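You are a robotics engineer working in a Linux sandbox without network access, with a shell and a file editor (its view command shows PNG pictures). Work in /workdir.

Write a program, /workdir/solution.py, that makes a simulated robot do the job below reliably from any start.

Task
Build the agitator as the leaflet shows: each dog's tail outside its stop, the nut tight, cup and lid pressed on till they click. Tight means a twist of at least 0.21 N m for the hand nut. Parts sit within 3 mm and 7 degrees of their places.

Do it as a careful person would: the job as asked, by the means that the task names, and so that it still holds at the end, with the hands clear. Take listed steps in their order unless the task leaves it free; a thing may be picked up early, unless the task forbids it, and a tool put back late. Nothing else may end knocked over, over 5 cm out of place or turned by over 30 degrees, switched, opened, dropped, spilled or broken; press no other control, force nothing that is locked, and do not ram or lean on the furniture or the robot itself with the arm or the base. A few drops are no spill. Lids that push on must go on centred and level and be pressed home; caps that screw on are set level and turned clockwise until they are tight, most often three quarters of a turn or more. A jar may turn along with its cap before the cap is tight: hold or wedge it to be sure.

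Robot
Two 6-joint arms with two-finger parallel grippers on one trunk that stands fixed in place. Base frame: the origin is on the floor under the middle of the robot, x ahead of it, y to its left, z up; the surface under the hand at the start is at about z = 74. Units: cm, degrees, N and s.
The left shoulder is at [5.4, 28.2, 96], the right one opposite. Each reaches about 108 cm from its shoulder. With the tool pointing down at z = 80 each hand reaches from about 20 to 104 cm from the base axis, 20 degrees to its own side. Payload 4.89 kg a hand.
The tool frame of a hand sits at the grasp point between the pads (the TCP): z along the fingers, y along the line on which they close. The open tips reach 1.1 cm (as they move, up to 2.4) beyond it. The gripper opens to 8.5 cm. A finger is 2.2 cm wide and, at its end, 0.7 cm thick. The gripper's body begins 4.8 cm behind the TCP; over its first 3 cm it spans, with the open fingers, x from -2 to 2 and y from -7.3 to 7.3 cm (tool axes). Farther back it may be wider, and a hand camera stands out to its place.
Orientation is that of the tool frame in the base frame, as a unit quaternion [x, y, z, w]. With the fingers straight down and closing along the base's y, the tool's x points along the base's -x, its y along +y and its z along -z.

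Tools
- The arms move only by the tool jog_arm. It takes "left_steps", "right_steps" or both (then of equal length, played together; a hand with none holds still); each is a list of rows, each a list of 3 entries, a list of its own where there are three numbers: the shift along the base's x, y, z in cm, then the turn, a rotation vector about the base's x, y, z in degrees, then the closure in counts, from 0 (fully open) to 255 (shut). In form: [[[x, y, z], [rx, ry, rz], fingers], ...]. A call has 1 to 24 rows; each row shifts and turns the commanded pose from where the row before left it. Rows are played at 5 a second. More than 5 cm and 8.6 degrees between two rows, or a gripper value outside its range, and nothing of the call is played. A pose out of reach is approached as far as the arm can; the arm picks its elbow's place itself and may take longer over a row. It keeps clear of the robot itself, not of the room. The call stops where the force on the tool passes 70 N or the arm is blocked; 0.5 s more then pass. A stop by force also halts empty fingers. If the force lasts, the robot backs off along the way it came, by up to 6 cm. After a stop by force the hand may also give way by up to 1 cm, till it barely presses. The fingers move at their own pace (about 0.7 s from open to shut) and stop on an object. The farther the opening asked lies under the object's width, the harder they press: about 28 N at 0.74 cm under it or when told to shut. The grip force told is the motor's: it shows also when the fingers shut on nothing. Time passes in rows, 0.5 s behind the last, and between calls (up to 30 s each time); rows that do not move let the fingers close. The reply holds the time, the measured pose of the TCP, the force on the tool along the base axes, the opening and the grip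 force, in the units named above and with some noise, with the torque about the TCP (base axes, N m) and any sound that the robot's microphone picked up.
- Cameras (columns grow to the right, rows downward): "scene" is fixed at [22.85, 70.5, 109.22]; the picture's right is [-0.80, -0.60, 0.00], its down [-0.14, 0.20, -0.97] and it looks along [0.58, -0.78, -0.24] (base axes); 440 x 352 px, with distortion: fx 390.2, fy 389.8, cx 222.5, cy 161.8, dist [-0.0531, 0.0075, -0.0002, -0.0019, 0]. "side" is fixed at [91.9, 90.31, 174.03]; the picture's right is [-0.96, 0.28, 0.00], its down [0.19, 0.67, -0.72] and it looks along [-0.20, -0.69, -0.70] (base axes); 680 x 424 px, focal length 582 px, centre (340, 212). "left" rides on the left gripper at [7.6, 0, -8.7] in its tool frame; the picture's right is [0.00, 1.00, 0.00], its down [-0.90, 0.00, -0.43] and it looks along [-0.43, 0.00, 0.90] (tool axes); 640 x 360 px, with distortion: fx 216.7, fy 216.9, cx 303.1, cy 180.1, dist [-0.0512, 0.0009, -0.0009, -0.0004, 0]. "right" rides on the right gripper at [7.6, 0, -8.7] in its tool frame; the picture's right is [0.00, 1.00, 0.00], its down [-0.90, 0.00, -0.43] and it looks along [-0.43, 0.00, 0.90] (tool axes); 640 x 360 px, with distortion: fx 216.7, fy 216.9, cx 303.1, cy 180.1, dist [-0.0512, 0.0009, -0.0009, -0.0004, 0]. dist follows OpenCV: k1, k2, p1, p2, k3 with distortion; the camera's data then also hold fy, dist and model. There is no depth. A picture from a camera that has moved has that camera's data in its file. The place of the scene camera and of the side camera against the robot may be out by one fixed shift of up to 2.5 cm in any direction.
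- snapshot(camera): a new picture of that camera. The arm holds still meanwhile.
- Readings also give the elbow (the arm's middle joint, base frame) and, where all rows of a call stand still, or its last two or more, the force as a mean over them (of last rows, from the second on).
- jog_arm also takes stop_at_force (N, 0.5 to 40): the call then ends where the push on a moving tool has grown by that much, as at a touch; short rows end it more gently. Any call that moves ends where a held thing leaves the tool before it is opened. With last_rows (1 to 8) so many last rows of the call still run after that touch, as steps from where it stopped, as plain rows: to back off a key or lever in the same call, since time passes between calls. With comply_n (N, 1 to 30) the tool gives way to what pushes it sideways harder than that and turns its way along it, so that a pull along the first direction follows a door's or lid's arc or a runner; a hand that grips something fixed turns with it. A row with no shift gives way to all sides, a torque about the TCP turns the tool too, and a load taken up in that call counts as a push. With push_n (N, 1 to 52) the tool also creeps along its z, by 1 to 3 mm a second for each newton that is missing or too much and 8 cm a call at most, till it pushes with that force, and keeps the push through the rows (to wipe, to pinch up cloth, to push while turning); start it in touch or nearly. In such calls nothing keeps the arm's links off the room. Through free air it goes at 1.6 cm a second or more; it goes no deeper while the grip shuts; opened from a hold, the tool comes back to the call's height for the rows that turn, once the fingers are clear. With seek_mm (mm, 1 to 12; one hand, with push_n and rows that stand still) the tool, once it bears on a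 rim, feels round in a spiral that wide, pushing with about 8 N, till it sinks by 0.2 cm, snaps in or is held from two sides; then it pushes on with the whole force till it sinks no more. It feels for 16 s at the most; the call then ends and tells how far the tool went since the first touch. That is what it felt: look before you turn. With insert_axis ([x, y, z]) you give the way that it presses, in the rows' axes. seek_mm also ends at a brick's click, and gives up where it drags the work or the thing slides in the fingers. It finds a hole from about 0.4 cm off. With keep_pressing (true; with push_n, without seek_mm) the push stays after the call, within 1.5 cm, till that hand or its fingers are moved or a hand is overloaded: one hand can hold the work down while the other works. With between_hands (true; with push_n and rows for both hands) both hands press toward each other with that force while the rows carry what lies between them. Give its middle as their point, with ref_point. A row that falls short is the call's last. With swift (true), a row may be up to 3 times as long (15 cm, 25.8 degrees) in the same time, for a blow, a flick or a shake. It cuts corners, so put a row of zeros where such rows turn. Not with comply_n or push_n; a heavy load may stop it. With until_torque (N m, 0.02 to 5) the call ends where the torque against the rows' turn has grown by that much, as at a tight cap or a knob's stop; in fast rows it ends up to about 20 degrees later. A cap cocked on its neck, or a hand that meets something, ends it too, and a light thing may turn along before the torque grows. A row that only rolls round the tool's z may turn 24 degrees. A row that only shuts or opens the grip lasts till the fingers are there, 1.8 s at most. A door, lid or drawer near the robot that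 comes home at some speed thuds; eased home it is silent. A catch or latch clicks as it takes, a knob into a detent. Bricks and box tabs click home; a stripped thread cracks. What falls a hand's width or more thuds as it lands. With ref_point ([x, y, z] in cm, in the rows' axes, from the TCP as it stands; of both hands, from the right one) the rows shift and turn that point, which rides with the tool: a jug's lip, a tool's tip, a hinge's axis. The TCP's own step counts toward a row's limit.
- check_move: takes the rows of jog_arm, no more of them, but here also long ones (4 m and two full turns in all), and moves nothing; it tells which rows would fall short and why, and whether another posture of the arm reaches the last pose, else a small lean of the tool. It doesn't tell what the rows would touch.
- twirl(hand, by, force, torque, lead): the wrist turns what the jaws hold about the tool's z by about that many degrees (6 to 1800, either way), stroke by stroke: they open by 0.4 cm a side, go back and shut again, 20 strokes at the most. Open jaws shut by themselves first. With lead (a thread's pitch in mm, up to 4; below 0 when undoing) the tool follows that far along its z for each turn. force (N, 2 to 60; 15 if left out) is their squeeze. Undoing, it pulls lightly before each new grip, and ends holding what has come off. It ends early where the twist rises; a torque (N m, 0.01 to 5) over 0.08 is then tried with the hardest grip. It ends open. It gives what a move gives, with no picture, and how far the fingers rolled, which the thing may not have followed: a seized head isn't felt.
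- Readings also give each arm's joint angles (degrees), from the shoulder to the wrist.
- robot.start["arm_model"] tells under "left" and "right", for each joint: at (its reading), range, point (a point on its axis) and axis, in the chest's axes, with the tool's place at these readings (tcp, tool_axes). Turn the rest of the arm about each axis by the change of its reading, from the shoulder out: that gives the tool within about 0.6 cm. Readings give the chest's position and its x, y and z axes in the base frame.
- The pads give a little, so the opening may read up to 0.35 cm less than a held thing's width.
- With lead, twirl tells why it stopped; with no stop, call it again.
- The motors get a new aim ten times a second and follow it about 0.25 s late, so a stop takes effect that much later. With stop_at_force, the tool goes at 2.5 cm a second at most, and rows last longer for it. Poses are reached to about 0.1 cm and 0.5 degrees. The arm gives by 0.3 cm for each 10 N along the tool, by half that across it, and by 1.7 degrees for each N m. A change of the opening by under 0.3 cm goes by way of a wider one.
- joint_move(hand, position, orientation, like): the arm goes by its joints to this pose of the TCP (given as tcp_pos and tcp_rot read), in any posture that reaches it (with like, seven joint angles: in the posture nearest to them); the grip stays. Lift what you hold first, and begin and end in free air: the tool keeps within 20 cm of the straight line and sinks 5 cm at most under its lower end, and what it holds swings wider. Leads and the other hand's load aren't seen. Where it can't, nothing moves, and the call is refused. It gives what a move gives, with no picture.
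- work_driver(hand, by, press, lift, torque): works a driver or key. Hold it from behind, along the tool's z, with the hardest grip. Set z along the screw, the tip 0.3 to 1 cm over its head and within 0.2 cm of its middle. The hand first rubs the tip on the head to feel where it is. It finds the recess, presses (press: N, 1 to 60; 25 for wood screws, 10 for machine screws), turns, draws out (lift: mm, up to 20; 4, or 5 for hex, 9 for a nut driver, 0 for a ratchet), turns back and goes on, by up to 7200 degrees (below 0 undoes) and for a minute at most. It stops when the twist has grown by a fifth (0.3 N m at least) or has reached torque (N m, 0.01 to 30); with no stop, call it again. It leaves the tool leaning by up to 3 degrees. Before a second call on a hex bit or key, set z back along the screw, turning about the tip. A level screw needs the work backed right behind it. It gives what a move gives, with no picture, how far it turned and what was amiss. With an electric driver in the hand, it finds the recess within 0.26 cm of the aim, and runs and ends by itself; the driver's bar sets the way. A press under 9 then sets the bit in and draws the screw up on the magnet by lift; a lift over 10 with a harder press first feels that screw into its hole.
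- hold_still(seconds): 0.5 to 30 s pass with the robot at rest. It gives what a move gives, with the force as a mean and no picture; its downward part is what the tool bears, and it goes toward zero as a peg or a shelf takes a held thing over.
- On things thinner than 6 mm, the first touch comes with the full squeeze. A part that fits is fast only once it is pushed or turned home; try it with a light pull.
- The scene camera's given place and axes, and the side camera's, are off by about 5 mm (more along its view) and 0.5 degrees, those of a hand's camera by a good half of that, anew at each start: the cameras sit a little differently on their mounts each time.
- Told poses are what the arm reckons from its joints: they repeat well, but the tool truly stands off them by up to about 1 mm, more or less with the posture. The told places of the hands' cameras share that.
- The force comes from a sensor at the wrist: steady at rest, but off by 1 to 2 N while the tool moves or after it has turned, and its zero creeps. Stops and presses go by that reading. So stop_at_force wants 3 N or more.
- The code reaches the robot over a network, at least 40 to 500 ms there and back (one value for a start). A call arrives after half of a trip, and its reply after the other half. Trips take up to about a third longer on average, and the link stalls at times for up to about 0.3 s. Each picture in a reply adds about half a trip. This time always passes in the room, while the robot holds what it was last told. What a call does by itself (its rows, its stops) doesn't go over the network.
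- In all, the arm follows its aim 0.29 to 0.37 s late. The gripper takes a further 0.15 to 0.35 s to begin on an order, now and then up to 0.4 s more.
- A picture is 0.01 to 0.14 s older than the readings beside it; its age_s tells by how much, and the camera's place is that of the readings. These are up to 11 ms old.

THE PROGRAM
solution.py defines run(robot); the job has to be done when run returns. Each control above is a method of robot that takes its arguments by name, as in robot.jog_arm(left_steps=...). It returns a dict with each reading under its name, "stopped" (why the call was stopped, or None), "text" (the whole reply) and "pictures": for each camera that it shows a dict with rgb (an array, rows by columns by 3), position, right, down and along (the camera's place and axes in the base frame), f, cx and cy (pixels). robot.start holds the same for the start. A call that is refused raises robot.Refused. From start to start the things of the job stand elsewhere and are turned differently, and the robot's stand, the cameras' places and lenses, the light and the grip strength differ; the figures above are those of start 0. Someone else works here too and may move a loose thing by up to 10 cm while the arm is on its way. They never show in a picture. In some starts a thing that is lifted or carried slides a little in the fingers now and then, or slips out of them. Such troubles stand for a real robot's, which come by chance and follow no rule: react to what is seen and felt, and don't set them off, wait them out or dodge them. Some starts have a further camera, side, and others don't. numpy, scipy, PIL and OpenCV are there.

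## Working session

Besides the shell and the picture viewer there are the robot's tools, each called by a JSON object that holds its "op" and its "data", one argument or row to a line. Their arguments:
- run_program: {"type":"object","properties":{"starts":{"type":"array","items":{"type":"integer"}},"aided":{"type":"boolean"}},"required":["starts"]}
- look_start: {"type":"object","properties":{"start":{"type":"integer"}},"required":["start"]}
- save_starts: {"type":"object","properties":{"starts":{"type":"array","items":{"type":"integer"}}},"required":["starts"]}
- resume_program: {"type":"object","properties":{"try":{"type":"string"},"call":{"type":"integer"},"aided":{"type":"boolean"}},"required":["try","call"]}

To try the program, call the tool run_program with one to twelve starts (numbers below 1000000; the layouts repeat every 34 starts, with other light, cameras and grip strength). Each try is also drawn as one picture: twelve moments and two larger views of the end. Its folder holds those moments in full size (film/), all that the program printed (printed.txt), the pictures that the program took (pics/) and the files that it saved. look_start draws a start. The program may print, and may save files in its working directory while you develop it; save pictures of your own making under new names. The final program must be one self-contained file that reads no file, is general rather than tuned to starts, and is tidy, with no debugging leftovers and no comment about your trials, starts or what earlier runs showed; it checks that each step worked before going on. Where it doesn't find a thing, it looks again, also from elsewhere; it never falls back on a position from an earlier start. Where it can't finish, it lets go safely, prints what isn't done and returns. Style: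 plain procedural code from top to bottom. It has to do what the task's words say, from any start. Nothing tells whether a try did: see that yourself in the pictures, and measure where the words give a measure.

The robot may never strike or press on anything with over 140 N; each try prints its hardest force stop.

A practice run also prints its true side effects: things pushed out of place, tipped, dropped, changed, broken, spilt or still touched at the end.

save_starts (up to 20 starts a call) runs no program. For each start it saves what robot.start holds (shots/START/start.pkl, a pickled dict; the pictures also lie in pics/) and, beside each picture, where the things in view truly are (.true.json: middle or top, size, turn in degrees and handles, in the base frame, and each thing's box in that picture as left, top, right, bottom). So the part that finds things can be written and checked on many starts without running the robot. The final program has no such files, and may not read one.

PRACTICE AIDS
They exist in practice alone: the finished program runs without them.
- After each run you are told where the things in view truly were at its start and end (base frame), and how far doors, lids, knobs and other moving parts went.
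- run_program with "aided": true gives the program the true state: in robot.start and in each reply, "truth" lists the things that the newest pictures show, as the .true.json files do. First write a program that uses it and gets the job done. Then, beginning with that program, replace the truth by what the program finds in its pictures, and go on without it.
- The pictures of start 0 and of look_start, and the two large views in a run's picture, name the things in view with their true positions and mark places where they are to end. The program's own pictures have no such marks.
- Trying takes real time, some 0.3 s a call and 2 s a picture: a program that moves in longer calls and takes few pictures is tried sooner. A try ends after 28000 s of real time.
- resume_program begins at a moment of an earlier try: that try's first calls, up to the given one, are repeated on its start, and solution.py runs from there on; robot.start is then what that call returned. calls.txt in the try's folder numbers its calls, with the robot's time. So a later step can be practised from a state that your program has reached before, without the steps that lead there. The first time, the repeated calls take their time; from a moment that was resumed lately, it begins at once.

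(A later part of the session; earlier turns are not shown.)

```bash
cd /workdir && wc -l src/*.py dev/*.py && cat src/a_model.py src/b_vision.py
```

```text
   168 src/a_model.py
   241 src/b_vision.py
   233 src/c_arm.py
   146 src/d_plan.py
   266 src/e_find.py
   241 src/f_steps.py
    70 src/g_run.py
     9 dev/build.py
   104 dev/dbg.py
    29 dev/draw.py
    33 dev/m1.py
    19 dev/m2.py
    42 dev/m3.py
    17 dev/m4.py
    66 dev/met.py
     8 dev/off.py
     4 dev/r.py
    16 dev/r1.py
    28 dev/rlib.py
    12 dev/sv.py
    18 dev/t1.py
    11 dev/t10.py
    13 dev/t11.py
    12 dev/t2.py
    28 dev/t3.py
     7 dev/t4.py
     8 dev/t5.py
    12 dev/t6.py
    10 dev/t7.py
    19 dev/t8.py
    18 dev/t9.py
    12 dev/vl.py
    16 dev/x1.py
    51 dev/xlib.py
  1987 total
"""Builds the agitator: ring, auger, cam, four dogs, disc, nut, cup and lid."""
import itertools

import cv2
import numpy as np
from scipy.spatial.transform import Rotation

UP = np.array([0.0, 0.0, 1.0])
FLIP = np.diag([-1.0, 1.0, -1.0])
HANDS = ("left", "right")
state = {}


class Trouble(Exception):
    """A step did not work."""


# ---------------------------------------------------------------- geometry

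def turn(vector):
    return Rotation.from_rotvec(vector, degrees=True).as_matrix()


def turn_z(angle):
    c, s = np.cos(np.radians(angle)), np.sin(np.radians(angle))
    return np.array([[c, -s, 0.0], [s, c, 0.0], [0.0, 0.0, 1.0]])


def turn_vector(matrix):
    return Rotation.from_matrix(matrix).as_rotvec(degrees=True)


def wrap(angle, period=360.0):
    return (angle + period / 2) % period - period / 2


def bearing(vector):
    return float(np.degrees(np.arctan2(vector[1], vector[0])))


def flat_distance(a, b):
    return float(np.hypot(a[0] - b[0], a[1] - b[1]))


def yaw_of(matrix):
    return bearing([matrix[0, 0] + matrix[1, 1], matrix[1, 0] - matrix[0, 1]])


def tilt_of(matrix):
    return float(np.degrees(np.arccos(min(1.0, matrix[2, 2]))))


def tool_rotation(heading, lean):
    """Fingers down, their tips leaning towards the heading; the camera is then behind them."""
    return turn_z(heading) @ turn([0.0, -lean, 0.0]) @ FLIP


# ---------------------------------------------------------------- shapes (cm)

def circle(radius, x=0.0, y=0.0, start=0.0, end=360.0):
    """Points of an outline and their outward normals; a radius below 0 makes a hole."""
    count = int(np.clip(abs(radius) * 20, 10, 72))
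    angles = np.radians(np.linspace(start, end, count, endpoint=False))
    normals = np.stack([np.cos(angles), np.sin(angles)], 1)
    return np.array([x, y]) + abs(radius) * normals, np.sign(radius) * normals


def polyline(corners, spacing=0.25):
    points, normals = [], []
    for a, b in zip(np.array(corners[:-1]), np.array(corners[1:])):
        length = np.linalg.norm(b - a)
        count = int(length / spacing) + 2
        points.append(np.linspace(a, b, count))
        normals.append(np.tile([(b - a)[1] / length, -(b - a)[0] / length], (count, 1)))
    return np.vstack(points), np.vstack(normals)


def square(half):
    corners = [(half, half), (-half, half), (-half, -half), (half, -half), (half, half)]
    return polyline(corners if half > 0 else corners[::-1])


def quarters(points):
    return [np.array(points) @ turn_z(90 * k).T for k in range(4)]


STUD_TOP, PIN_RADIUS, PIN_TOP, PLATE_TOP, DOG_HEIGHT, TAIL_ANGLE = 23.8, 2.6, 1.55, 0.4, 1.8, 67.0
PINS = quarters([PIN_RADIUS, 0.0, 0.0])
HEAD = circle(0.6, start=48, end=325)
TAIL = polyline([(0.45, -0.42), (1.78, -0.155), (1.78, 0.155), (0.45, 0.42)], 0.2)
FINS = [line @ turn_z(45).T for side in (-0.25, 0.25)
        for ends in ([(3.4, side, 8.53), (5.8, side, 6.29)], [(6.3, side, 5.87), (10.2, side, 2.93)])
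        for line in quarters(ends + [(0.03, side, 0)])]

# walls: (outline, top, bottom or None); lines: straight edges (end, end, side from which they show);
# solids, and bulk that the camera can see past: upright tubes (x, y, inner radius, outer radius, bottom, top)
SHAPES = {
    "base": dict(
        walls=[(circle(11.18), 0.45, None), (circle(3.0), 9.6, None), (circle(1.69), 18.85, 9.6),
               (square(0.68), 20.2, 19.1), (circle(0.385), 23.65, 20.25)],
        lines=FINS,
        solids=[(0, 0, 0, 11.18, 0, 0.45), (0, 0, 0, 3.0, 0, 9.6), (0, 0, 0, 1.69, 9.6, 18.85),
                (0, 0, 0, 0.68, 18.85, 20.2), (0, 0, 0, 0.385, 20.2, 23.8)],
        bulk=[(0, 0, 0, r, 0, top) for r, top in ((11.2, 3.5), (9.5, 5.0), (7.5, 7.0), (5.0, 9.0), (1.69, 19.1))]),
    "ring": dict(
        walls=[(circle(2.88), 0.85, 0.0), (circle(-1.81), 0.85, 0.0)],
        solids=[(0, 0, 1.81, 2.88, 0, 0.85)]),
    "auger": dict(
        walls=[(circle(4.38), 9.65, 8.2), (circle(-4.0), 9.65, 8.5), (circle(-1.73), 8.5, None)],
        solids=[(0, 0, 4.0, 4.38, 8.5, 9.65), (0, 0, 1.73, 4.38, 8.2, 8.5), (0, 0, 1.73, 3.3, 0, 8.2)],
        bulk=[(0, 0, 0, 4.55, 0, 8.0)]),
    "cam": dict(
        walls=[(circle(3.79), PLATE_TOP, 0.0), (square(1.045), 1.4, PLATE_TOP), (square(-0.74), 1.4, None)]
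        + [(circle(0.19, x, y), PIN_TOP, PLATE_TOP) for x, y, _ in PINS],
        solids=[(0, 0, 0, 3.79, 0, PLATE_TOP), (0, 0, 0, 1.045, PLATE_TOP, 1.4)]
        + [(x, y, 0, 0.19, PLATE_TOP, PIN_TOP) for x, y, _ in PINS]),
    "dog": dict(
        walls=[((np.vstack([HEAD[0], TAIL[0]]), np.vstack([HEAD[1], TAIL[1]])), DOG_HEIGHT, 0.0),
               (circle(-0.245), DOG_HEIGHT, None)],
        solids=[(x, 0, 0, r, 0, DOG_HEIGHT) for x, r in ((0, 0.6), (0.7, 0.36), (1.2, 0.26), (1.6, 0.18))]),
    "disc": dict(
        walls=[(circle(3.69), 1.0, None), (circle(1.25), 2.15, 1.0), (circle(-0.41), 2.18, None)],
        solids=[(0, 0, 0, 3.69, 0.7, 1.0), (0, 0, 0, 1.25, 1.0, 2.15)]),
    "nut": dict(
        walls=[(circle(1.39), 1.5, 0.0), (circle(-0.4), 1.5, None)],
        solids=[(0, 0, 0, 1.39, 0, 1.5)]),
    "cup": dict(
        walls=[(circle(4.73), 8.45, 0.0), (circle(-4.41), 8.45, 5.4)],
        solids=[(0, 0, 4.41, 4.73, 0, 8.45), (0, 0, 0, 4.73, 5.0, 5.4)]),
    "lid": dict(
        walls=[(circle(4.745), 0.88, None), (circle(1.3), 2.3, 0.88)],
        solids=[(0, 0, 0, 4.745, 0.5, 0.88), (0, 0, 0, 1.3, 0.88, 2.3)]),
    "rest": dict(
        walls=[(circle(1.47), 0.75, 0.0), (circle(-1.0), 0.75, 0.0)],
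        solids=[(0, 0, 0, 1.47, 0, 0.75)]),
    "leaflet": dict(
        walls=[], solids=[],
        lines=[np.array(ends + [UP]) for ends in ([(0, -21, 0), (0, 21, 0)], [(0, -21, 0), (9.65, -21, 26.5)],
                                                  [(0, 21, 0), (9.65, 21, 26.5)])]),
}


def new_thing(kind, position, yaw=0.0):
    """A thing's position is the middle of its underside; a dog's x axis runs along its tail."""
    state["named"] = state.get("named", 0) + 1
    return dict(name=state["named"], kind=kind, pos=np.array(position, float), rot=turn_z(yaw), place="table")


def radius_of(kind):
    return max([np.hypot(x, y) + outer for x, y, _, outer, _, _ in SHAPES[kind]["solids"]], default=0.0)


def fingertip(width):
    """How far the fingertips stand beyond the TCP at this opening."""
    return float(np.sqrt(33.05 - (width / 2 - 0.57) ** 2) - 3.29)


def gripper_pieces(width):
    """Convex pieces of the gripper: a polygon in the tool's y and z, and a half width along x."""
    a, t = width / 2, fingertip(width)
    knee_y, knee_z = 6.3 + 0.07 * width, -6.3 - 0.28 * width
    side = [([(a, t), (a + 0.72, t), (a + 0.72, t - 3.75), (a, t - 3.75)], 1.1),
            ([(a + 0.7, t - 1.5), (a + 1.15, t - 1.5), (a + 1.4, t - 4.2), (a + 0.7, t - 4.2)], 1.3),
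            ([(a + 0.1, t - 3.9), (a + 1.3, t - 4.0), (a + 3.1, t - 4.7), (a + 3.1, t - 5.4), (a + 0.1, t - 5.0)], 1.2),
            ([(a + 0.1, t - 4.9), (a + 1.3, t - 4.9), (2.0, -7.7), (0.7, -7.7)], 1.95),
            ([(a + 3.1, t - 4.9), (a + 1.5, t - 5.0), (knee_y - 2.2, knee_z), (knee_y, knee_z)], 1.0)]
    pieces = [(np.array(corners) * [sign, 1], half) for corners, half in side for sign in (1, -1)]
    return pieces + [(np.array([(-3.0, -5.9), (3.0, -5.9), (3.6, -8.0), (-3.6, -8.0)]), 3.2)]


# ---------------------------------------------------------------- pictures

def make_view(picture, hand):
    image = cv2.GaussianBlur(picture["rgb"].astype(np.float32), (0, 0), 0.7)
    gx, gy = (cv2.Sobel(image, -1, *order, scale=0.125) for order in ((1, 0), (0, 1)))
    power = (gx * gx + gy * gy).sum(2)
    noise = float(np.median(power)) + 0.05
    grain = np.dstack([(gx * gx - gy * gy).sum(2), 2 * (gx * gy).sum(2)]) / (power + 8 * noise)[..., None]
    view = dict(hand=hand, image=image, grain=grain, noise=np.sqrt(noise), lens=picture,
                pos=np.array(picture["position"], float),
                rot=np.array([picture["right"], picture["down"], picture["along"]], float).T,
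                tool=tool_pose(hand), width=opening(hand))
    view["free"] = finger_mask(view)
    return view


def camera_pose(view):
    error = state["camera_error"][view["hand"]]
    return view["pos"] + view["rot"] @ error[:3], view["rot"] @ turn(error[3:])


def to_pixels(view, local):
    lens = view["lens"]
    depth = np.maximum(local[..., 2], 0.5)
    x, y = np.clip(local[..., 0] / depth, -2.3, 2.3), np.clip(local[..., 1] / depth, -1.4, 1.4)
    k1, k2, p1, p2, k3 = map(float, lens.get("dist", [0] * 5))
    r = x * x + y * y
    scale = 1 + r * (k1 + r * (k2 + r * k3))
    return np.stack([lens["f"] * (x * scale + 2 * p1 * x * y + p2 * (r + 2 * x * x)) + lens["cx"],
                     lens.get("fy", lens["f"]) * (y * scale + p1 * (r + 2 * y * y) + 2 * p2 * x * y) + lens["cy"]], -1)


def project(view, points):
    position, rotation = camera_pose(view)
    return to_pixels(view, (points - position) @ rotation)


def sample(image, pixels, method=cv2.INTER_LINEAR):
    return cv2.remap(image, pixels.astype(np.float32), None, method)


def finger_mask(view):
    """1 where the picture shows the room, 0 on the gripper and at the border."""
    position, rotation = view["tool"]
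    free = np.zeros(view["image"].shape[:2], np.uint8)
    free[1:-1, 1:-1] = 1
    for corners, half in gripper_pieces(view["width"]):
        points = np.array([(x, y, z) for x in (-half, half) for y, z in corners])
        pixels = project(view, position + points @ rotation.T)
        cv2.fillConvexPoly(free, cv2.convexHull(np.round(pixels).astype(np.int32)), 0)
    return cv2.erode(free, np.ones((7, 7), np.uint8)).astype(np.float32)


def model_edges(kind, eye):
    """Points and directions of the edges that face an eye, in the thing's own frame."""
    points, directions = [], []

    def add_line(a, b, spacing):
        count = int(np.clip(np.linalg.norm(b - a) / spacing, 2, 20))
        points.append(a + np.outer((np.arange(count) + 1) / (count + 1), b - a))
        directions.append(np.tile((b - a) / np.linalg.norm(b - a), (count, 1)))

    for (outline, normals), top, bottom in SHAPES[kind]["walls"]:
        facing = ((eye[:2] - outline) * normals).sum(1)
        along = np.stack([-normals[:, 1], normals[:, 0], 0 * facing], 1)
        rims = [(top, (facing > 0) | (eye[2] > top))] + ([] if bottom is None else [(bottom, facing > 0)])
        for height, shown in rims:
            points.append(np.insert(outline[shown], 2, height, axis=1))
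            directions.append(along[shown])
        if bottom is not None:
            for i in np.flatnonzero((facing > 0) != np.roll(facing > 0, 1)):
                spot = outline[i] + (outline[i - 1] - outline[i]) * facing[i] / (facing[i] - facing[i - 1])
                add_line(np.append(spot, bottom), np.append(spot, top), 0.3)
    for a, b, side in SHAPES[kind].get("lines", []):
        if (eye - a) @ side > 0:
            add_line(a, b, 0.8)
    return np.vstack(points), np.vstack(directions)


def hidden(points, eye, things):
    """Which points lie behind one of the things."""
    result = np.zeros(len(points), bool)
    for thing in things:
        start = (points - thing["pos"]) @ thing["rot"]
        ray = (eye - points) @ thing["rot"]
        rise = np.where(abs(ray[:, 2]) < 1e-6, 1e-6, ray[:, 2])
        for x, y, inner, outer, bottom, top in SHAPES[thing["kind"]]["solids"]:
            ends = np.clip([(bottom + 0.03 - start[:, 2]) / rise, (top - 0.03 - start[:, 2]) / rise], 0, 1)
            enter, leave = ends.min(0), ends.max(0)
            offset = start[:, :2] - (x, y)
            nearest = np.clip(-(offset * ray[:, :2]).sum(1) / (ray[:, :2] ** 2).sum(1).clip(1e-9), enter, leave)
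            radii = [np.hypot(*(offset + s[:, None] * ray[:, :2]).T) for s in (nearest, enter, leave)]
            result |= (leave > enter) & (radii[0] < outer - 0.04) & (np.maximum(*radii[1:]) > inner + 0.04)
    return result


def visible_edges(view, group):
    """The edges of a group of things that a view should show, in the base frame."""
    eye = camera_pose(view)[0]
    points, directions = [], []
    for thing in group:
        p, d = model_edges(thing["kind"], (eye - thing["pos"]) @ thing["rot"])
        points.append(thing["pos"] + p @ thing["rot"].T)
        directions.append(d @ thing["rot"].T)
    points, directions = np.vstack(points), np.vstack(directions)
    others = [t for t in state["things"] if all(t["name"] != g["name"] for g in group)]
    shown = sample(view["free"], project(view, points)[None])[0] > 0.9
    shown &= ~hidden(points, eye, list(group) + others)
    return points[shown], directions[shown]


def pixel_normals(view, points, directions):
    pixels = project(view, points)
    along = project(view, points + 0.02 * directions) - pixels
    along /= np.linalg.norm(along, axis=1).clip(1e-9)[:, None]
    return pixels, np.stack([-along[:, 1], along[:, 0]], 1)


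def find_edges(view, pixels, normals, reach):
    """How far along each normal the best edge lies (pixels), and how clear it is (0 to 1)."""
    steps = np.arange(-reach - 1, reach + 1.01, 0.25)
    line = pixels[:, None] + steps[None, :, None] * normals[:, None]
    along = normals[:, None, ::-1] * [1, -1]
    profile = sum(sample(view["image"], line + k * along, cv2.INTER_CUBIC) for k in (-0.9, 0, 0.9)) / 3
    slope = np.linalg.norm(profile[:, 4:] - profile[:, :-4], axis=2)
    steps = steps[3:-3]
    peaks = (slope[:, 1:-1] >= slope[:, 2:]) & (slope[:, 1:-1] >= slope[:, :-2])
    merit = np.sqrt(slope[:, 1:-1]) * peaks * np.exp(-0.5 * (steps / reach) ** 2)
    best, rows = merit.argmax(1), np.arange(len(pixels))
    before, peak, after = (slope[rows, best + k] for k in range(3))
    offsets = steps[best] + 0.25 * np.clip(0.5 * (before - after) / np.minimum(before - 2 * peak + after, -1e-6), -1, 1)
    return offsets, (merit.max(1) > 0) * peak ** 3 / (peak ** 3 + (3.5 * view["noise"]) ** 3)


def pivot_of(group):
    """A group turns about its first member, a held part about the place where it is gripped."""
    return group[0]["pos"] + (group[0]["rot"] @ group[0]["grip"] if group[0]["place"] == "hand" else 0)


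def displace(group, change):
    """Shifts (cm) and turns (degrees) a group of things."""
    pivot, rotation = pivot_of(group), turn(change[3:])
    for thing in group:
        thing["pos"] = pivot + change[:3] + rotation @ (thing["pos"] - pivot)
        thing["rot"] = rotation @ thing["rot"]


def moved(group, change):
    """A displaced copy of a group."""
    copy = [dict(thing) for thing in group]
    displace(copy, change)
    return copy


def fit(views, groups, freedom, reaches=(3, 2, 1.5, 1.5), camera_freedom=(0,) * 6):
    """Moves the groups, and the camera on its mount, until their edges lie on those in the views.

    The freedoms are the expected errors: three in cm and three in degrees."""
    spread = np.concatenate([np.tile(freedom, len(groups)), camera_freedom]).astype(float)
    total = np.zeros(len(spread))
    for reach in reaches:
        rows, offsets, clarity = [np.zeros((0, len(spread)))], [[]], [[]]
        for view in views:
            eye, axes = camera_pose(view)
            for k, group in enumerate(groups):
                points, directions = visible_edges(view, group)
                if len(points) < 6:
                    continue
                pixels, normals = pixel_normals(view, points, directions)
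                local = (points - eye) @ axes
                slope = np.stack([((to_pixels(view, local + 0.01 * axis) - pixels) * normals).sum(1) / 0.01
                                  for axis in np.eye(3)], 1)
                row = np.zeros((len(points), len(spread)))
                row[:, 6 * k:6 * k + 3] = slope @ axes.T
                row[:, 6 * k + 3:6 * k + 6] = np.radians(np.cross(points - pivot_of(group), slope @ axes.T))
                row[:, -6:] = np.hstack([-slope, np.radians(np.cross(slope, local))])
                offset, clear = find_edges(view, pixels, normals, reach)
                rows.append(row * spread)
                offsets.append(offset)
                clarity.append(clear)
        rows, offsets, clarity = np.vstack(rows), np.concatenate(offsets), np.concatenate(clarity)
        step = np.zeros(len(spread))
        for _ in range(6):
            weights = clarity / (1 + ((offsets - rows @ step) / (0.3 * reach)) ** 2)
            step = np.linalg.solve(rows.T @ (rows * weights[:, None]) + np.eye(len(spread)),
                                   rows.T @ (weights * offsets) - total)
        total += step
        for k, group in enumerate(groups):
            displace(group, (step * spread)[6 * k:6 * k + 6])
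        state["camera_error"][views[0]["hand"]] += (step * spread)[-6:]


def agreement(view, group):
    """The share of a group's expected edges that the view shows, and how many were expected."""
    points, directions = visible_edges(view, group)
    if len(points) < 6:
        return 0.0, 0
    offsets, clarity = find_edges(view, *pixel_normals(view, points, directions), 2.5)
    return float(np.mean(clarity * np.exp(-0.5 * (offsets / 0.7) ** 2))), len(points)


def scan(views, group, changes):
    """A rough score for each of many small changes of a group's pose."""
    pivot, score, count = pivot_of(group), np.zeros(len(changes)), 15
    rotations = turn(changes[:, 3:]).transpose(0, 2, 1) if changes[:, 3:].any() else np.eye(3)
    for view in views:
        points, directions = (a[::1 + len(a) // 90] for a in visible_edges(view, group))
        if len(points) < 6:
            continue
        normals = pixel_normals(view, points, directions)[1]
        wanted = np.stack([normals[:, 0] ** 2 - normals[:, 1] ** 2, 2 * normals.prod(1)], 1)
        eye, axes = camera_pose(view)
        local = (points - pivot) @ (rotations @ axes) + ((pivot - eye + changes[:, :3]) @ axes)[:, None]
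        pixels = to_pixels(view, local.astype(np.float32))
        score += ((sample(view["grain"], pixels) * wanted).sum(2) * sample(view["free"], pixels)).sum(1)
        count += len(points)
    return score / count


def level_grid(span, spacing):
    steps = np.arange(-round(span / spacing), round(span / spacing) + 1) * spacing
    return np.array([(x, y, 0, 0, 0, 0) for x in steps for y in steps], float)


def follow(view, group, changes, freedom, tries=1, margin=0.02):
    """Fits a group from where it was expected, and from the likeliest changes if that is better by the margin."""
    score, starts = scan([view], group, changes), [np.zeros(6)]
    scale = np.ptp(changes, axis=0).clip(1e-6)
    for _ in range(tries):
        starts.append(changes[score.argmax()])
        score[np.linalg.norm((changes - starts[-1]) / scale, axis=1) < 0.25] = -1
    results = []
    for start in starts:
        trial = moved(group, start)
        fit([view], [trial], freedom)
        results.append((agreement(view, trial)[0] - margin * start.any(), trial))
    for thing, found in zip(group, max(results, key=lambda result: result[0])[1]):
        thing.update(found)
    return agreement(view, group)[0]
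```

```bash
cd /workdir && cat src/c_arm.py src/d_plan.py
```

```text
# ---------------------------------------------------------------- the arms

def read_arm(start, hand):
    """The lengths of an arm, from the robot's own model."""
    model, chest = start["arm_model"][hand], np.array(start["chest axes"])
    points = start["chest position"] + np.array(model["point"] + [model["tcp"]]) @ chest
    axes = np.array(model["axis"]) @ chest
    knuckle = (points[6] - points[5]) @ axes[5]
    wrist = points[5] + knuckle * axes[5]
    span = sum(np.linalg.norm(np.cross(points[b] - points[a], axes[1])) for a, b in ((1, 3), (3, 4)))
    return dict(root=points[0], span=span, offset=(wrist - points[0]) @ axes[1], knuckle=abs(knuckle),
                tool=np.linalg.norm(points[7] - wrist))


def posture(hand, position, rotation):
    """For a tool pose: the reach to spare (cm), the wrist's roll (degrees) and the wrist's joints."""
    arm = state["arms"][hand]
    wrist = position - arm["tool"] * rotation[:, 2]
    distance = max(flat_distance(wrist, arm["root"]), 20.0)
    side = turn_z(bearing(wrist - arm["root"]) - np.degrees(np.arcsin(arm["offset"] / distance)))[:, 1]
    out = np.cross(rotation[:, 2], side)
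    out /= np.linalg.norm(out)
    knuckle = wrist - arm["knuckle"] * out
    bend = knuckle - arm["offset"] * side
    roll = bearing([-out @ rotation[:, 0], -out @ rotation[:, 1]])
    return arm["span"] - np.linalg.norm(bend - arm["root"]), roll, np.array([wrist, knuckle, bend])


def spare_reach(hand, position, rotation):
    spare, roll, _ = posture(hand, position, rotation)
    return spare if abs(roll) < 160 else -1.0


def outward(hand, position):
    return bearing(position - state["arms"][hand]["root"])


def other_hand(hand):
    return HANDS[hand == "left"]


def tool_pose(hand):
    reading = state["reading"]
    return np.array(reading[hand + "_tcp_pos"], float), Rotation.from_quat(reading[hand + "_tcp_rot"]).as_matrix()


def opening(hand):
    return state["reading"][hand + "_gripper_width"]


def order(name, **arguments):
    """Gives the robot an order and keeps its readings; a held part rides with the tool."""
    try:
        reply = getattr(state["robot"], name)(**arguments)
    except state["robot"].Refused as refusal:
        raise Trouble(f"the robot refused: {refusal}")
    state["heard"] += str(reply.get("heard", ""))
    if "left_tcp_pos" in reply:
        state["reading"] = reply
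    if state["held"]:
        hand, part, offset, rotation = state["held"]
        position, axes = tool_pose(hand)
        part["pos"], part["rot"] = position + axes @ offset, axes @ rotation
        if opening(hand) < 0.4 * part["width"]:
            state["held"] = None
            raise Trouble(f"the {part['kind']} slipped out of the fingers")
    return reply


def note_held(hand, part):
    position, axes = tool_pose(hand)
    state["held"] = (hand, part, (part["pos"] - position) @ axes, axes.T @ part["rot"])
    part["place"] = "hand"


def look(hand):
    return make_view(order("snapshot", camera=hand)["pictures"][hand], hand)


def play(hand, steps, **options):
    """Plays steps (shift, turn); returns why they were stopped, or None."""
    rows = [[np.round(shift, 4).tolist(), np.round(spin, 4).tolist(), state["closure"][hand]] for shift, spin in steps]
    for first in range(0, len(rows), 24):
        stopped = order("jog_arm", **{hand + "_steps": rows[first:first + 24]}, **options)["stopped"]
        if stopped:
            return stopped
    return None


def move(hand, poses, stride=4.0, **options):
    """Goes through the poses in straight lines, turning the way that the wrist's range allows."""
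    def heading_and_tilt(position, rotation):
        heading = outward(hand, position) + wrap(yaw_of(rotation @ FLIP) - outward(hand, position))
        return heading, turn_z(-heading) @ rotation @ FLIP

    steps = []
    for (p0, r0), (p1, r1) in zip([tool_pose(hand)] + poses, poses):
        (h0, t0), (h1, t1) = heading_and_tilt(p0, r0), heading_and_tilt(p1, r1)
        tilt = turn_vector(t0.T @ t1)
        count = int(max(np.linalg.norm(p1 - p0) / stride, (abs(h1 - h0) + np.linalg.norm(tilt)) / 8.2)) + 1
        rotations = [turn_z(h0 + s * (h1 - h0)) @ t0 @ turn(s * tilt) for s in np.linspace(0, 1, count + 1)]
        steps += [((p1 - p0) / count, turn_vector(b @ a.T)) for a, b in zip(rotations, rotations[1:])]
    return play(hand, steps, **options)


def move_freely(hand, poses, stride=4.0):
    stopped = move(hand, poses, stride)
    if stopped:
        raise Trouble(stopped)


def shift(hand, vector, stride=4.0, **options):
    count = int(np.linalg.norm(vector) / stride) + 1
    return play(hand, [(np.array(vector) / count, np.zeros(3))] * count, **options)


def settle(hand, position, rotation, tolerance=0.04, tries=4):
    """Moves until the readings agree with the pose; the arm itself stops a little off."""
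    for attempt in range(tries):
        now, axes = tool_pose(hand)
        if flat_distance(now, position) < tolerance and abs(now[2] - position[2]) < 0.15 \
                and np.linalg.norm(turn_vector(rotation @ axes.T)) < 0.8:
            return
        gain = 0.7 if attempt else 1.0
        move_freely(hand, [(now + gain * (position - now), turn(gain * turn_vector(rotation @ axes.T)) @ axes)], 2.0)


def set_opening(hand, width):
    state["closure"][hand] = int(np.clip(round((8.52 - width) / 0.0335), 0, 255))
    play(hand, [(np.zeros(3), np.zeros(3))] * 2)


def free_height():
    """Nothing on the board stands as high as this."""
    return state["board"] + (31.0 if any(thing["kind"] == "cup" for thing in assembly()) else 25.5)


def travel_height(rotation):
    """The TCP's height at which the fingers and what they hold pass over everything."""
    return free_height() + max(3.0, -(rotation @ state["held"][2])[2] if state["held"] else 0.0)


def travel(hand, position, rotation):
    """Goes up, across and down to a pose, after the other hand has made room."""
    if state["busy"] == other_hand(hand):
        park(other_hand(hand))
    state["busy"] = hand
    now, axes = tool_pose(hand)
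    height = max(travel_height(rotation), travel_height(axes))
    poses = [(np.array([*now[:2], height]), axes)] if now[2] < height - 0.5 else []
    if position[2] < height - 0.5:
        poses.append((np.array([*position[:2], height]), rotation))
    move_freely(hand, poses + [(position, rotation)])


def wall_gap(hand, position, rotation):
    """How far inside the end of the bench the wrist's joints stay."""
    spot, normal = state["wall"]
    return float(((posture(hand, position, rotation)[2] - spot) @ normal).min())


def park_pose(hand):
    """A pose drawn back and aside from the base, as far as the wall allows."""
    for swing in range(45, -1, -3):
        aside = outward(hand, state["middle"]) + (swing if hand == "left" else -swing)
        position = state["arms"][hand]["root"] + 46 * turn_z(aside)[:, 0]
        position[2] = state["board"] + 36
        if wall_gap(hand, position, tool_rotation(aside, 0)) > 8:
            break
    return position, tool_rotation(aside, 0)


def park(hand):
    state["busy"] = hand
    travel(hand, *state["parks"][hand])
    state["busy"] = None


def note_wall(spot, yaw):
    state["wall"] = (np.array(spot, float), turn_z(yaw)[:, 1])
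    state["parks"] = {hand: park_pose(hand) for hand in HANDS}
    state["parked"] = {}
    for hand, pose in state["parks"].items():
        joints = posture(hand, *pose)[2]
        state["parked"][other_hand(hand)] = np.vstack([joints, (joints[0] + state["arms"][hand]["root"]) / 2])[:, :2]


def has_room(hand, position, rotation):
    """Whether the wrist keeps clear of the wall and of the other, parked arm."""
    joints = np.vstack([posture(hand, position, rotation)[2], position])[:, None, :2]
    return wall_gap(hand, position, rotation) > 3 and np.linalg.norm(joints - state["parked"][hand], axis=2).min() > 16


# ---------------------------------------------------------------- room for the gripper

def gripper_balls(width):
    """Balls (x, y, z, radius) in the tool's frame that stand for the gripper and its camera."""
    key = round(width, 1)
    if key not in state["balls"]:
        balls = [(7.6, y, -8.9, 2.0) for y in (-0.6, 0.6)] + [(5.0, 0, -10.0, 1.8), (0, 0, -11, 4.2), (0, 0, -16, 4.5)]
        balls += [(-4.0, y, z, 1.5) for y in (-1, 1) for z in (-7.3, -9.7)]
        balls += [(x, y, -5.7, 0.9) for x in (-2, -1, 0, 1, 2) for y in (-2, -1, 0, 1, 2)]
        for corners, half in gripper_pieces(key):
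            outline = polyline(np.vstack([corners, corners[:1]]), 0.7)[0]
            balls += [(x, y, z, 0) for y, z in np.unique(outline, axis=0) for x in np.linspace(-half, half, int(half * 2) + 3)]
        state["balls"][key] = np.array(balls)
    return state["balls"][key]


def placed_balls(hand, position, rotation, width):
    balls = gripper_balls(width)
    centres = np.vstack([position + balls[:, :3] @ rotation.T, posture(hand, position, rotation)[2]])
    return centres, np.append(balls[:, 3], [6.5] * 3)


def clearance(hand, position, rotation, width, things):
    """The least gap between the hand, come down from above to this pose, and the things."""
    centres, radii = placed_balls(hand, position, rotation, width)
    least = (centres[:, 2] - radii)[radii > 0].min() - state["board"] - 0.5
    for thing in things:
        if flat_distance(thing["pos"], position) > (60 if thing["kind"] in ("base", "leaflet") else 20):
            continue
        x, y, z = ((centres - thing["pos"]) @ thing["rot"]).T
        if thing["kind"] == "leaflet":
            slope = (abs(x - 9.65) - 9.65) * 0.94 + z * 0.342
            least = min(least, (np.maximum.reduce([slope, abs(y) - 21, z - 26.5]) - radii).min())
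        for cx, cy, inner, outer, _, top in SHAPES[thing["kind"]]["solids"] + SHAPES[thing["kind"]].get("bulk", []):
            radial = np.hypot(x - cx, y - cy)
            beside = np.maximum(radial - outer, inner - radial) if inner else radial - outer
            least = min(least, (np.maximum(beside, z - top) - radii).min())
    return least


# ---------------------------------------------------------------- choosing a grasp

# low: height of the pads' lowest corner on the part; gap: how much wider the fingers open for it;
# ways: (tool heading against the part's own, None for any; part's offset ahead and sideways; width)
GRIPS = {
    "ring": dict(low=0.12, gap=1.6, ways=[(None, 0, 0, 5.76)]),
    "auger": dict(low=8.65, gap=1.6, ways=[(None, 0, side * 4.15, 0.5) for side in (1, -1)]),
    "cam": dict(low=0.6, gap=0.6, ways=[(90 * k, 0, 0, 2.1) for k in range(4)]),
    "dog": dict(low=1.1, gap=1.2, ways=[(180 * k + off, 0, 0, 1.2) for k in (0, 1) for off in (0, -12, 12)]
                + [(90 * side, 0, side * 0.59, 2.38) for side in (1, -1)]),
    "disc": dict(low=1.12, gap=1.6, ways=[(None, 0, 0, 2.56)]),
    "nut": dict(low=0.15, gap=1.6, ways=[(None, 0, 0, 2.76)]),
    "cup": dict(low=6.2, gap=2.0, ways=[(None, 0, side * 4.53, 0.44) for side in (1, -1)]),
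    "lid": dict(low=1.05, gap=1.6, ways=[(None, 0, 0, 2.6)]),
}
# heights over the board of each part's underside: where it first meets its seat, where it is let go, where it ends
ENTRY = dict(ring=19.1, auger=19.1, cam=20.25, dog=20.65, disc=23.8, nut=23.8, cup=20.15, lid=28.0)
RELEASE = dict(ring=17.5, auger=10.45, cam=19.05, dog=19.45, disc=20.45, nut=23.3, cup=19.6, lid=27.5)
SEAT = dict(RELEASE, ring=9.6, nut=22.65, cup=19.55, lid=27.4)
LEANS = (0, 5, 10, 15, 20, 25, 30, 35, 40, -10, -20, -30)
LET_GO = 0.55


def standing(kind=None, but=None):
    return [t for t in state["things"] if t["place"] != "hand" and t is not but and kind in (None, t["kind"])]


def the(kind):
    return next(t for t in state["things"] if t["kind"] == kind)


def assembly():
    return [the("base")] + [t for t in state["things"] if t["place"] == "built" and t["kind"] != "base"]


def grasp_pose(kind, way, lean, spot, heading):
    """The tool's pose for holding a part that stands upright at a spot."""
    _, ahead, aside, width = way
    rotation = tool_rotation(heading, lean)
    across = np.clip(0.03 * lean, -0.8, 0.8)
    touch = spot + turn_z(heading) @ [-ahead, -aside, GRIPS[kind]["low"] + (1.1 - abs(across)) * np.sin(np.radians(abs(lean)))]
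    return touch - rotation @ [across, 0, fingertip(width)], rotation


def pose_cost(hand, pose, rise, width, things, room):
    """How awkward a pose is that the hand comes down to from so much higher; None if it is impossible."""
    position, rotation = pose
    spare = min(spare_reach(hand, position + lift * UP, rotation) for lift in (0, rise))
    if spare < 0.8 or not has_room(hand, position, rotation):
        return None
    gap = clearance(hand, position, rotation, width, things) if things else room
    if gap < 0.25 * room:
        return None
    roll = abs(posture(hand, position, rotation)[1])
    return 4 * max(0, 5 - spare) + 40 * max(0, 1 - gap / room) + 0.03 * roll + 0.2 * max(0, roll - 130)


def best_heading(hand, kind, way, lean, spot, yaws, picking, things):
    """The least awkward heading, and its cost, for holding a part at a spot with one of these yaws."""
    grip = GRIPS[kind]
    headings = outward(hand, spot) + np.arange(-150, 151, 15) if way[0] is None else np.add(yaws, way[0])
    options = []
    for heading in headings:
        cost = pose_cost(hand, grasp_pose(kind, way, lean, spot, heading), max(free_height() - spot[2], 1.0),
                         way[3] + (grip["gap"] if picking else LET_GO), things, 1.2 if picking else 0.3)
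        if cost is not None:
            options.append((cost, heading))
    return min(options, default=None)


def plan_grasps(part, targets):
    """The best way to take a part to each of the targets (spot, yaws) that it can be taken to."""
    kind, plans, others = part["kind"], {}, standing(but=part)
    for hand, way, lean in itertools.product(state["hands"], GRIPS[kind]["ways"], LEANS):
        effort = 0.3 * abs(lean) + 0.03 * max(0, abs(lean) - 20) ** 2 + (15 if kind == "dog" and way[2] else 0)
        effort += 0.3 * abs(wrap(way[0] or 0, 90))
        if all(key in plans and plans[key]["cost"] < effort for key in targets):
            continue
        pick = best_heading(hand, kind, way, lean, part["pos"], [yaw_of(part["rot"])], True, others)
        for key, (spot, yaws) in targets.items() if pick else []:
            put = best_heading(hand, kind, way, lean, spot, yaws, False, others)
            if put and (key not in plans or effort + pick[0] + put[0] < plans[key]["cost"]):
                plans[key] = dict(cost=effort + pick[0] + put[0], part=part, hand=hand, way=way, lean=lean,
                                  pick=pick[1], put=put[1], target=key)
    return plans


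def target_of(kind, pin, height):
    """Where a part belongs, at a height over the board, and the yaw that it needs (None for any)."""
    base = the("base")
    if kind == "dog":
        cam = the("cam")
        spot, yaw = cam["pos"] + cam["rot"] @ PINS[pin], yaw_of(cam["rot"]) + 90 * pin + TAIL_ANGLE
    else:
        spot, yaw = base["pos"], yaw_of(base["rot"]) if kind == "cam" else None
    return np.array([*spot[:2], base["pos"][2] + height]), yaw


def free_seats(kind):
    seats = {}
    for pin in range(4 if kind == "dog" else 1):
        spot, yaw = target_of(kind, pin, RELEASE[kind])
        if all(flat_distance(spot, thing["pos"]) > 1 for thing in assembly() if thing["kind"] == kind):
            seats[pin] = (spot, [yaw] if kind == "dog" else yaw_of(the("base")["rot"]) + np.arange(0, 360, 90))
    return seats


def plan_mounting(parts, seats):
    """Shares the seats out among the parts and returns the easiest plan of those, or None."""
    plans = [plan_grasps(part, seats) for part in parts]
    shares = [[options[pin] for options, pin in zip(plans, pins) if pin in options]
              for pins in itertools.permutations(seats)]
    best = min(shares, key=lambda share: sum(plan["cost"] - 100 for plan in share))
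    return min(best, key=lambda plan: plan["cost"], default=None)


def plan_relay(part, seats):
    """A plan to stand a part nearer, and turned so that it is easy to mount from there; or None."""
    targets, plans = {}, []
    for side in (-24, -10, 10, 24):
        spots = [state["middle"] + turn_z(state["forward"]) @ [ahead, side + aside, 0]
                 for ahead in np.linspace(radius_of(part["kind"]) - 15.5, 0, 8) for aside in range(-4, 5, 2)]
        gaps = [min(flat_distance(spot, thing["pos"]) - radius_of(thing["kind"]) for thing in standing(but=part))
                for spot in spots]
        if max(gaps) > radius_of(part["kind"]) + 1.5:
            for yaw in range(0, 360, 30) if part["kind"] == "dog" else [yaw_of(part["rot"])]:
                targets[side, yaw] = (spots[int(np.argmax(gaps))], [yaw])
    things = state["things"]
    for key, plan in plan_grasps(part, targets).items():
        state["things"] = [thing for thing in things if thing is not part]
        onward = plan_grasps(dict(part, pos=targets[key][0], rot=turn_z(key[1])), seats).values()
        plans += [dict(plan, spot=targets[key][0], cost=plan["cost"] + then["cost"]) for then in onward]
    state["things"] = things
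    return min(plans, key=lambda plan: plan["cost"], default=None)


def upright_hand(spot, swing):
    """The hand that reaches a spot with the least lean, while it swings so far each way; and that lean."""
    for lean in range(0, 41, 2):
        spare, hand = max((min(spare_reach(hand, spot, tool_rotation(outward(hand, spot) + angle, lean))
                               for angle in (-swing, swing)), hand) for hand in state["hands"])
        if spare > 1.5:
            return hand, lean
    raise Trouble("the base is out of reach")
```

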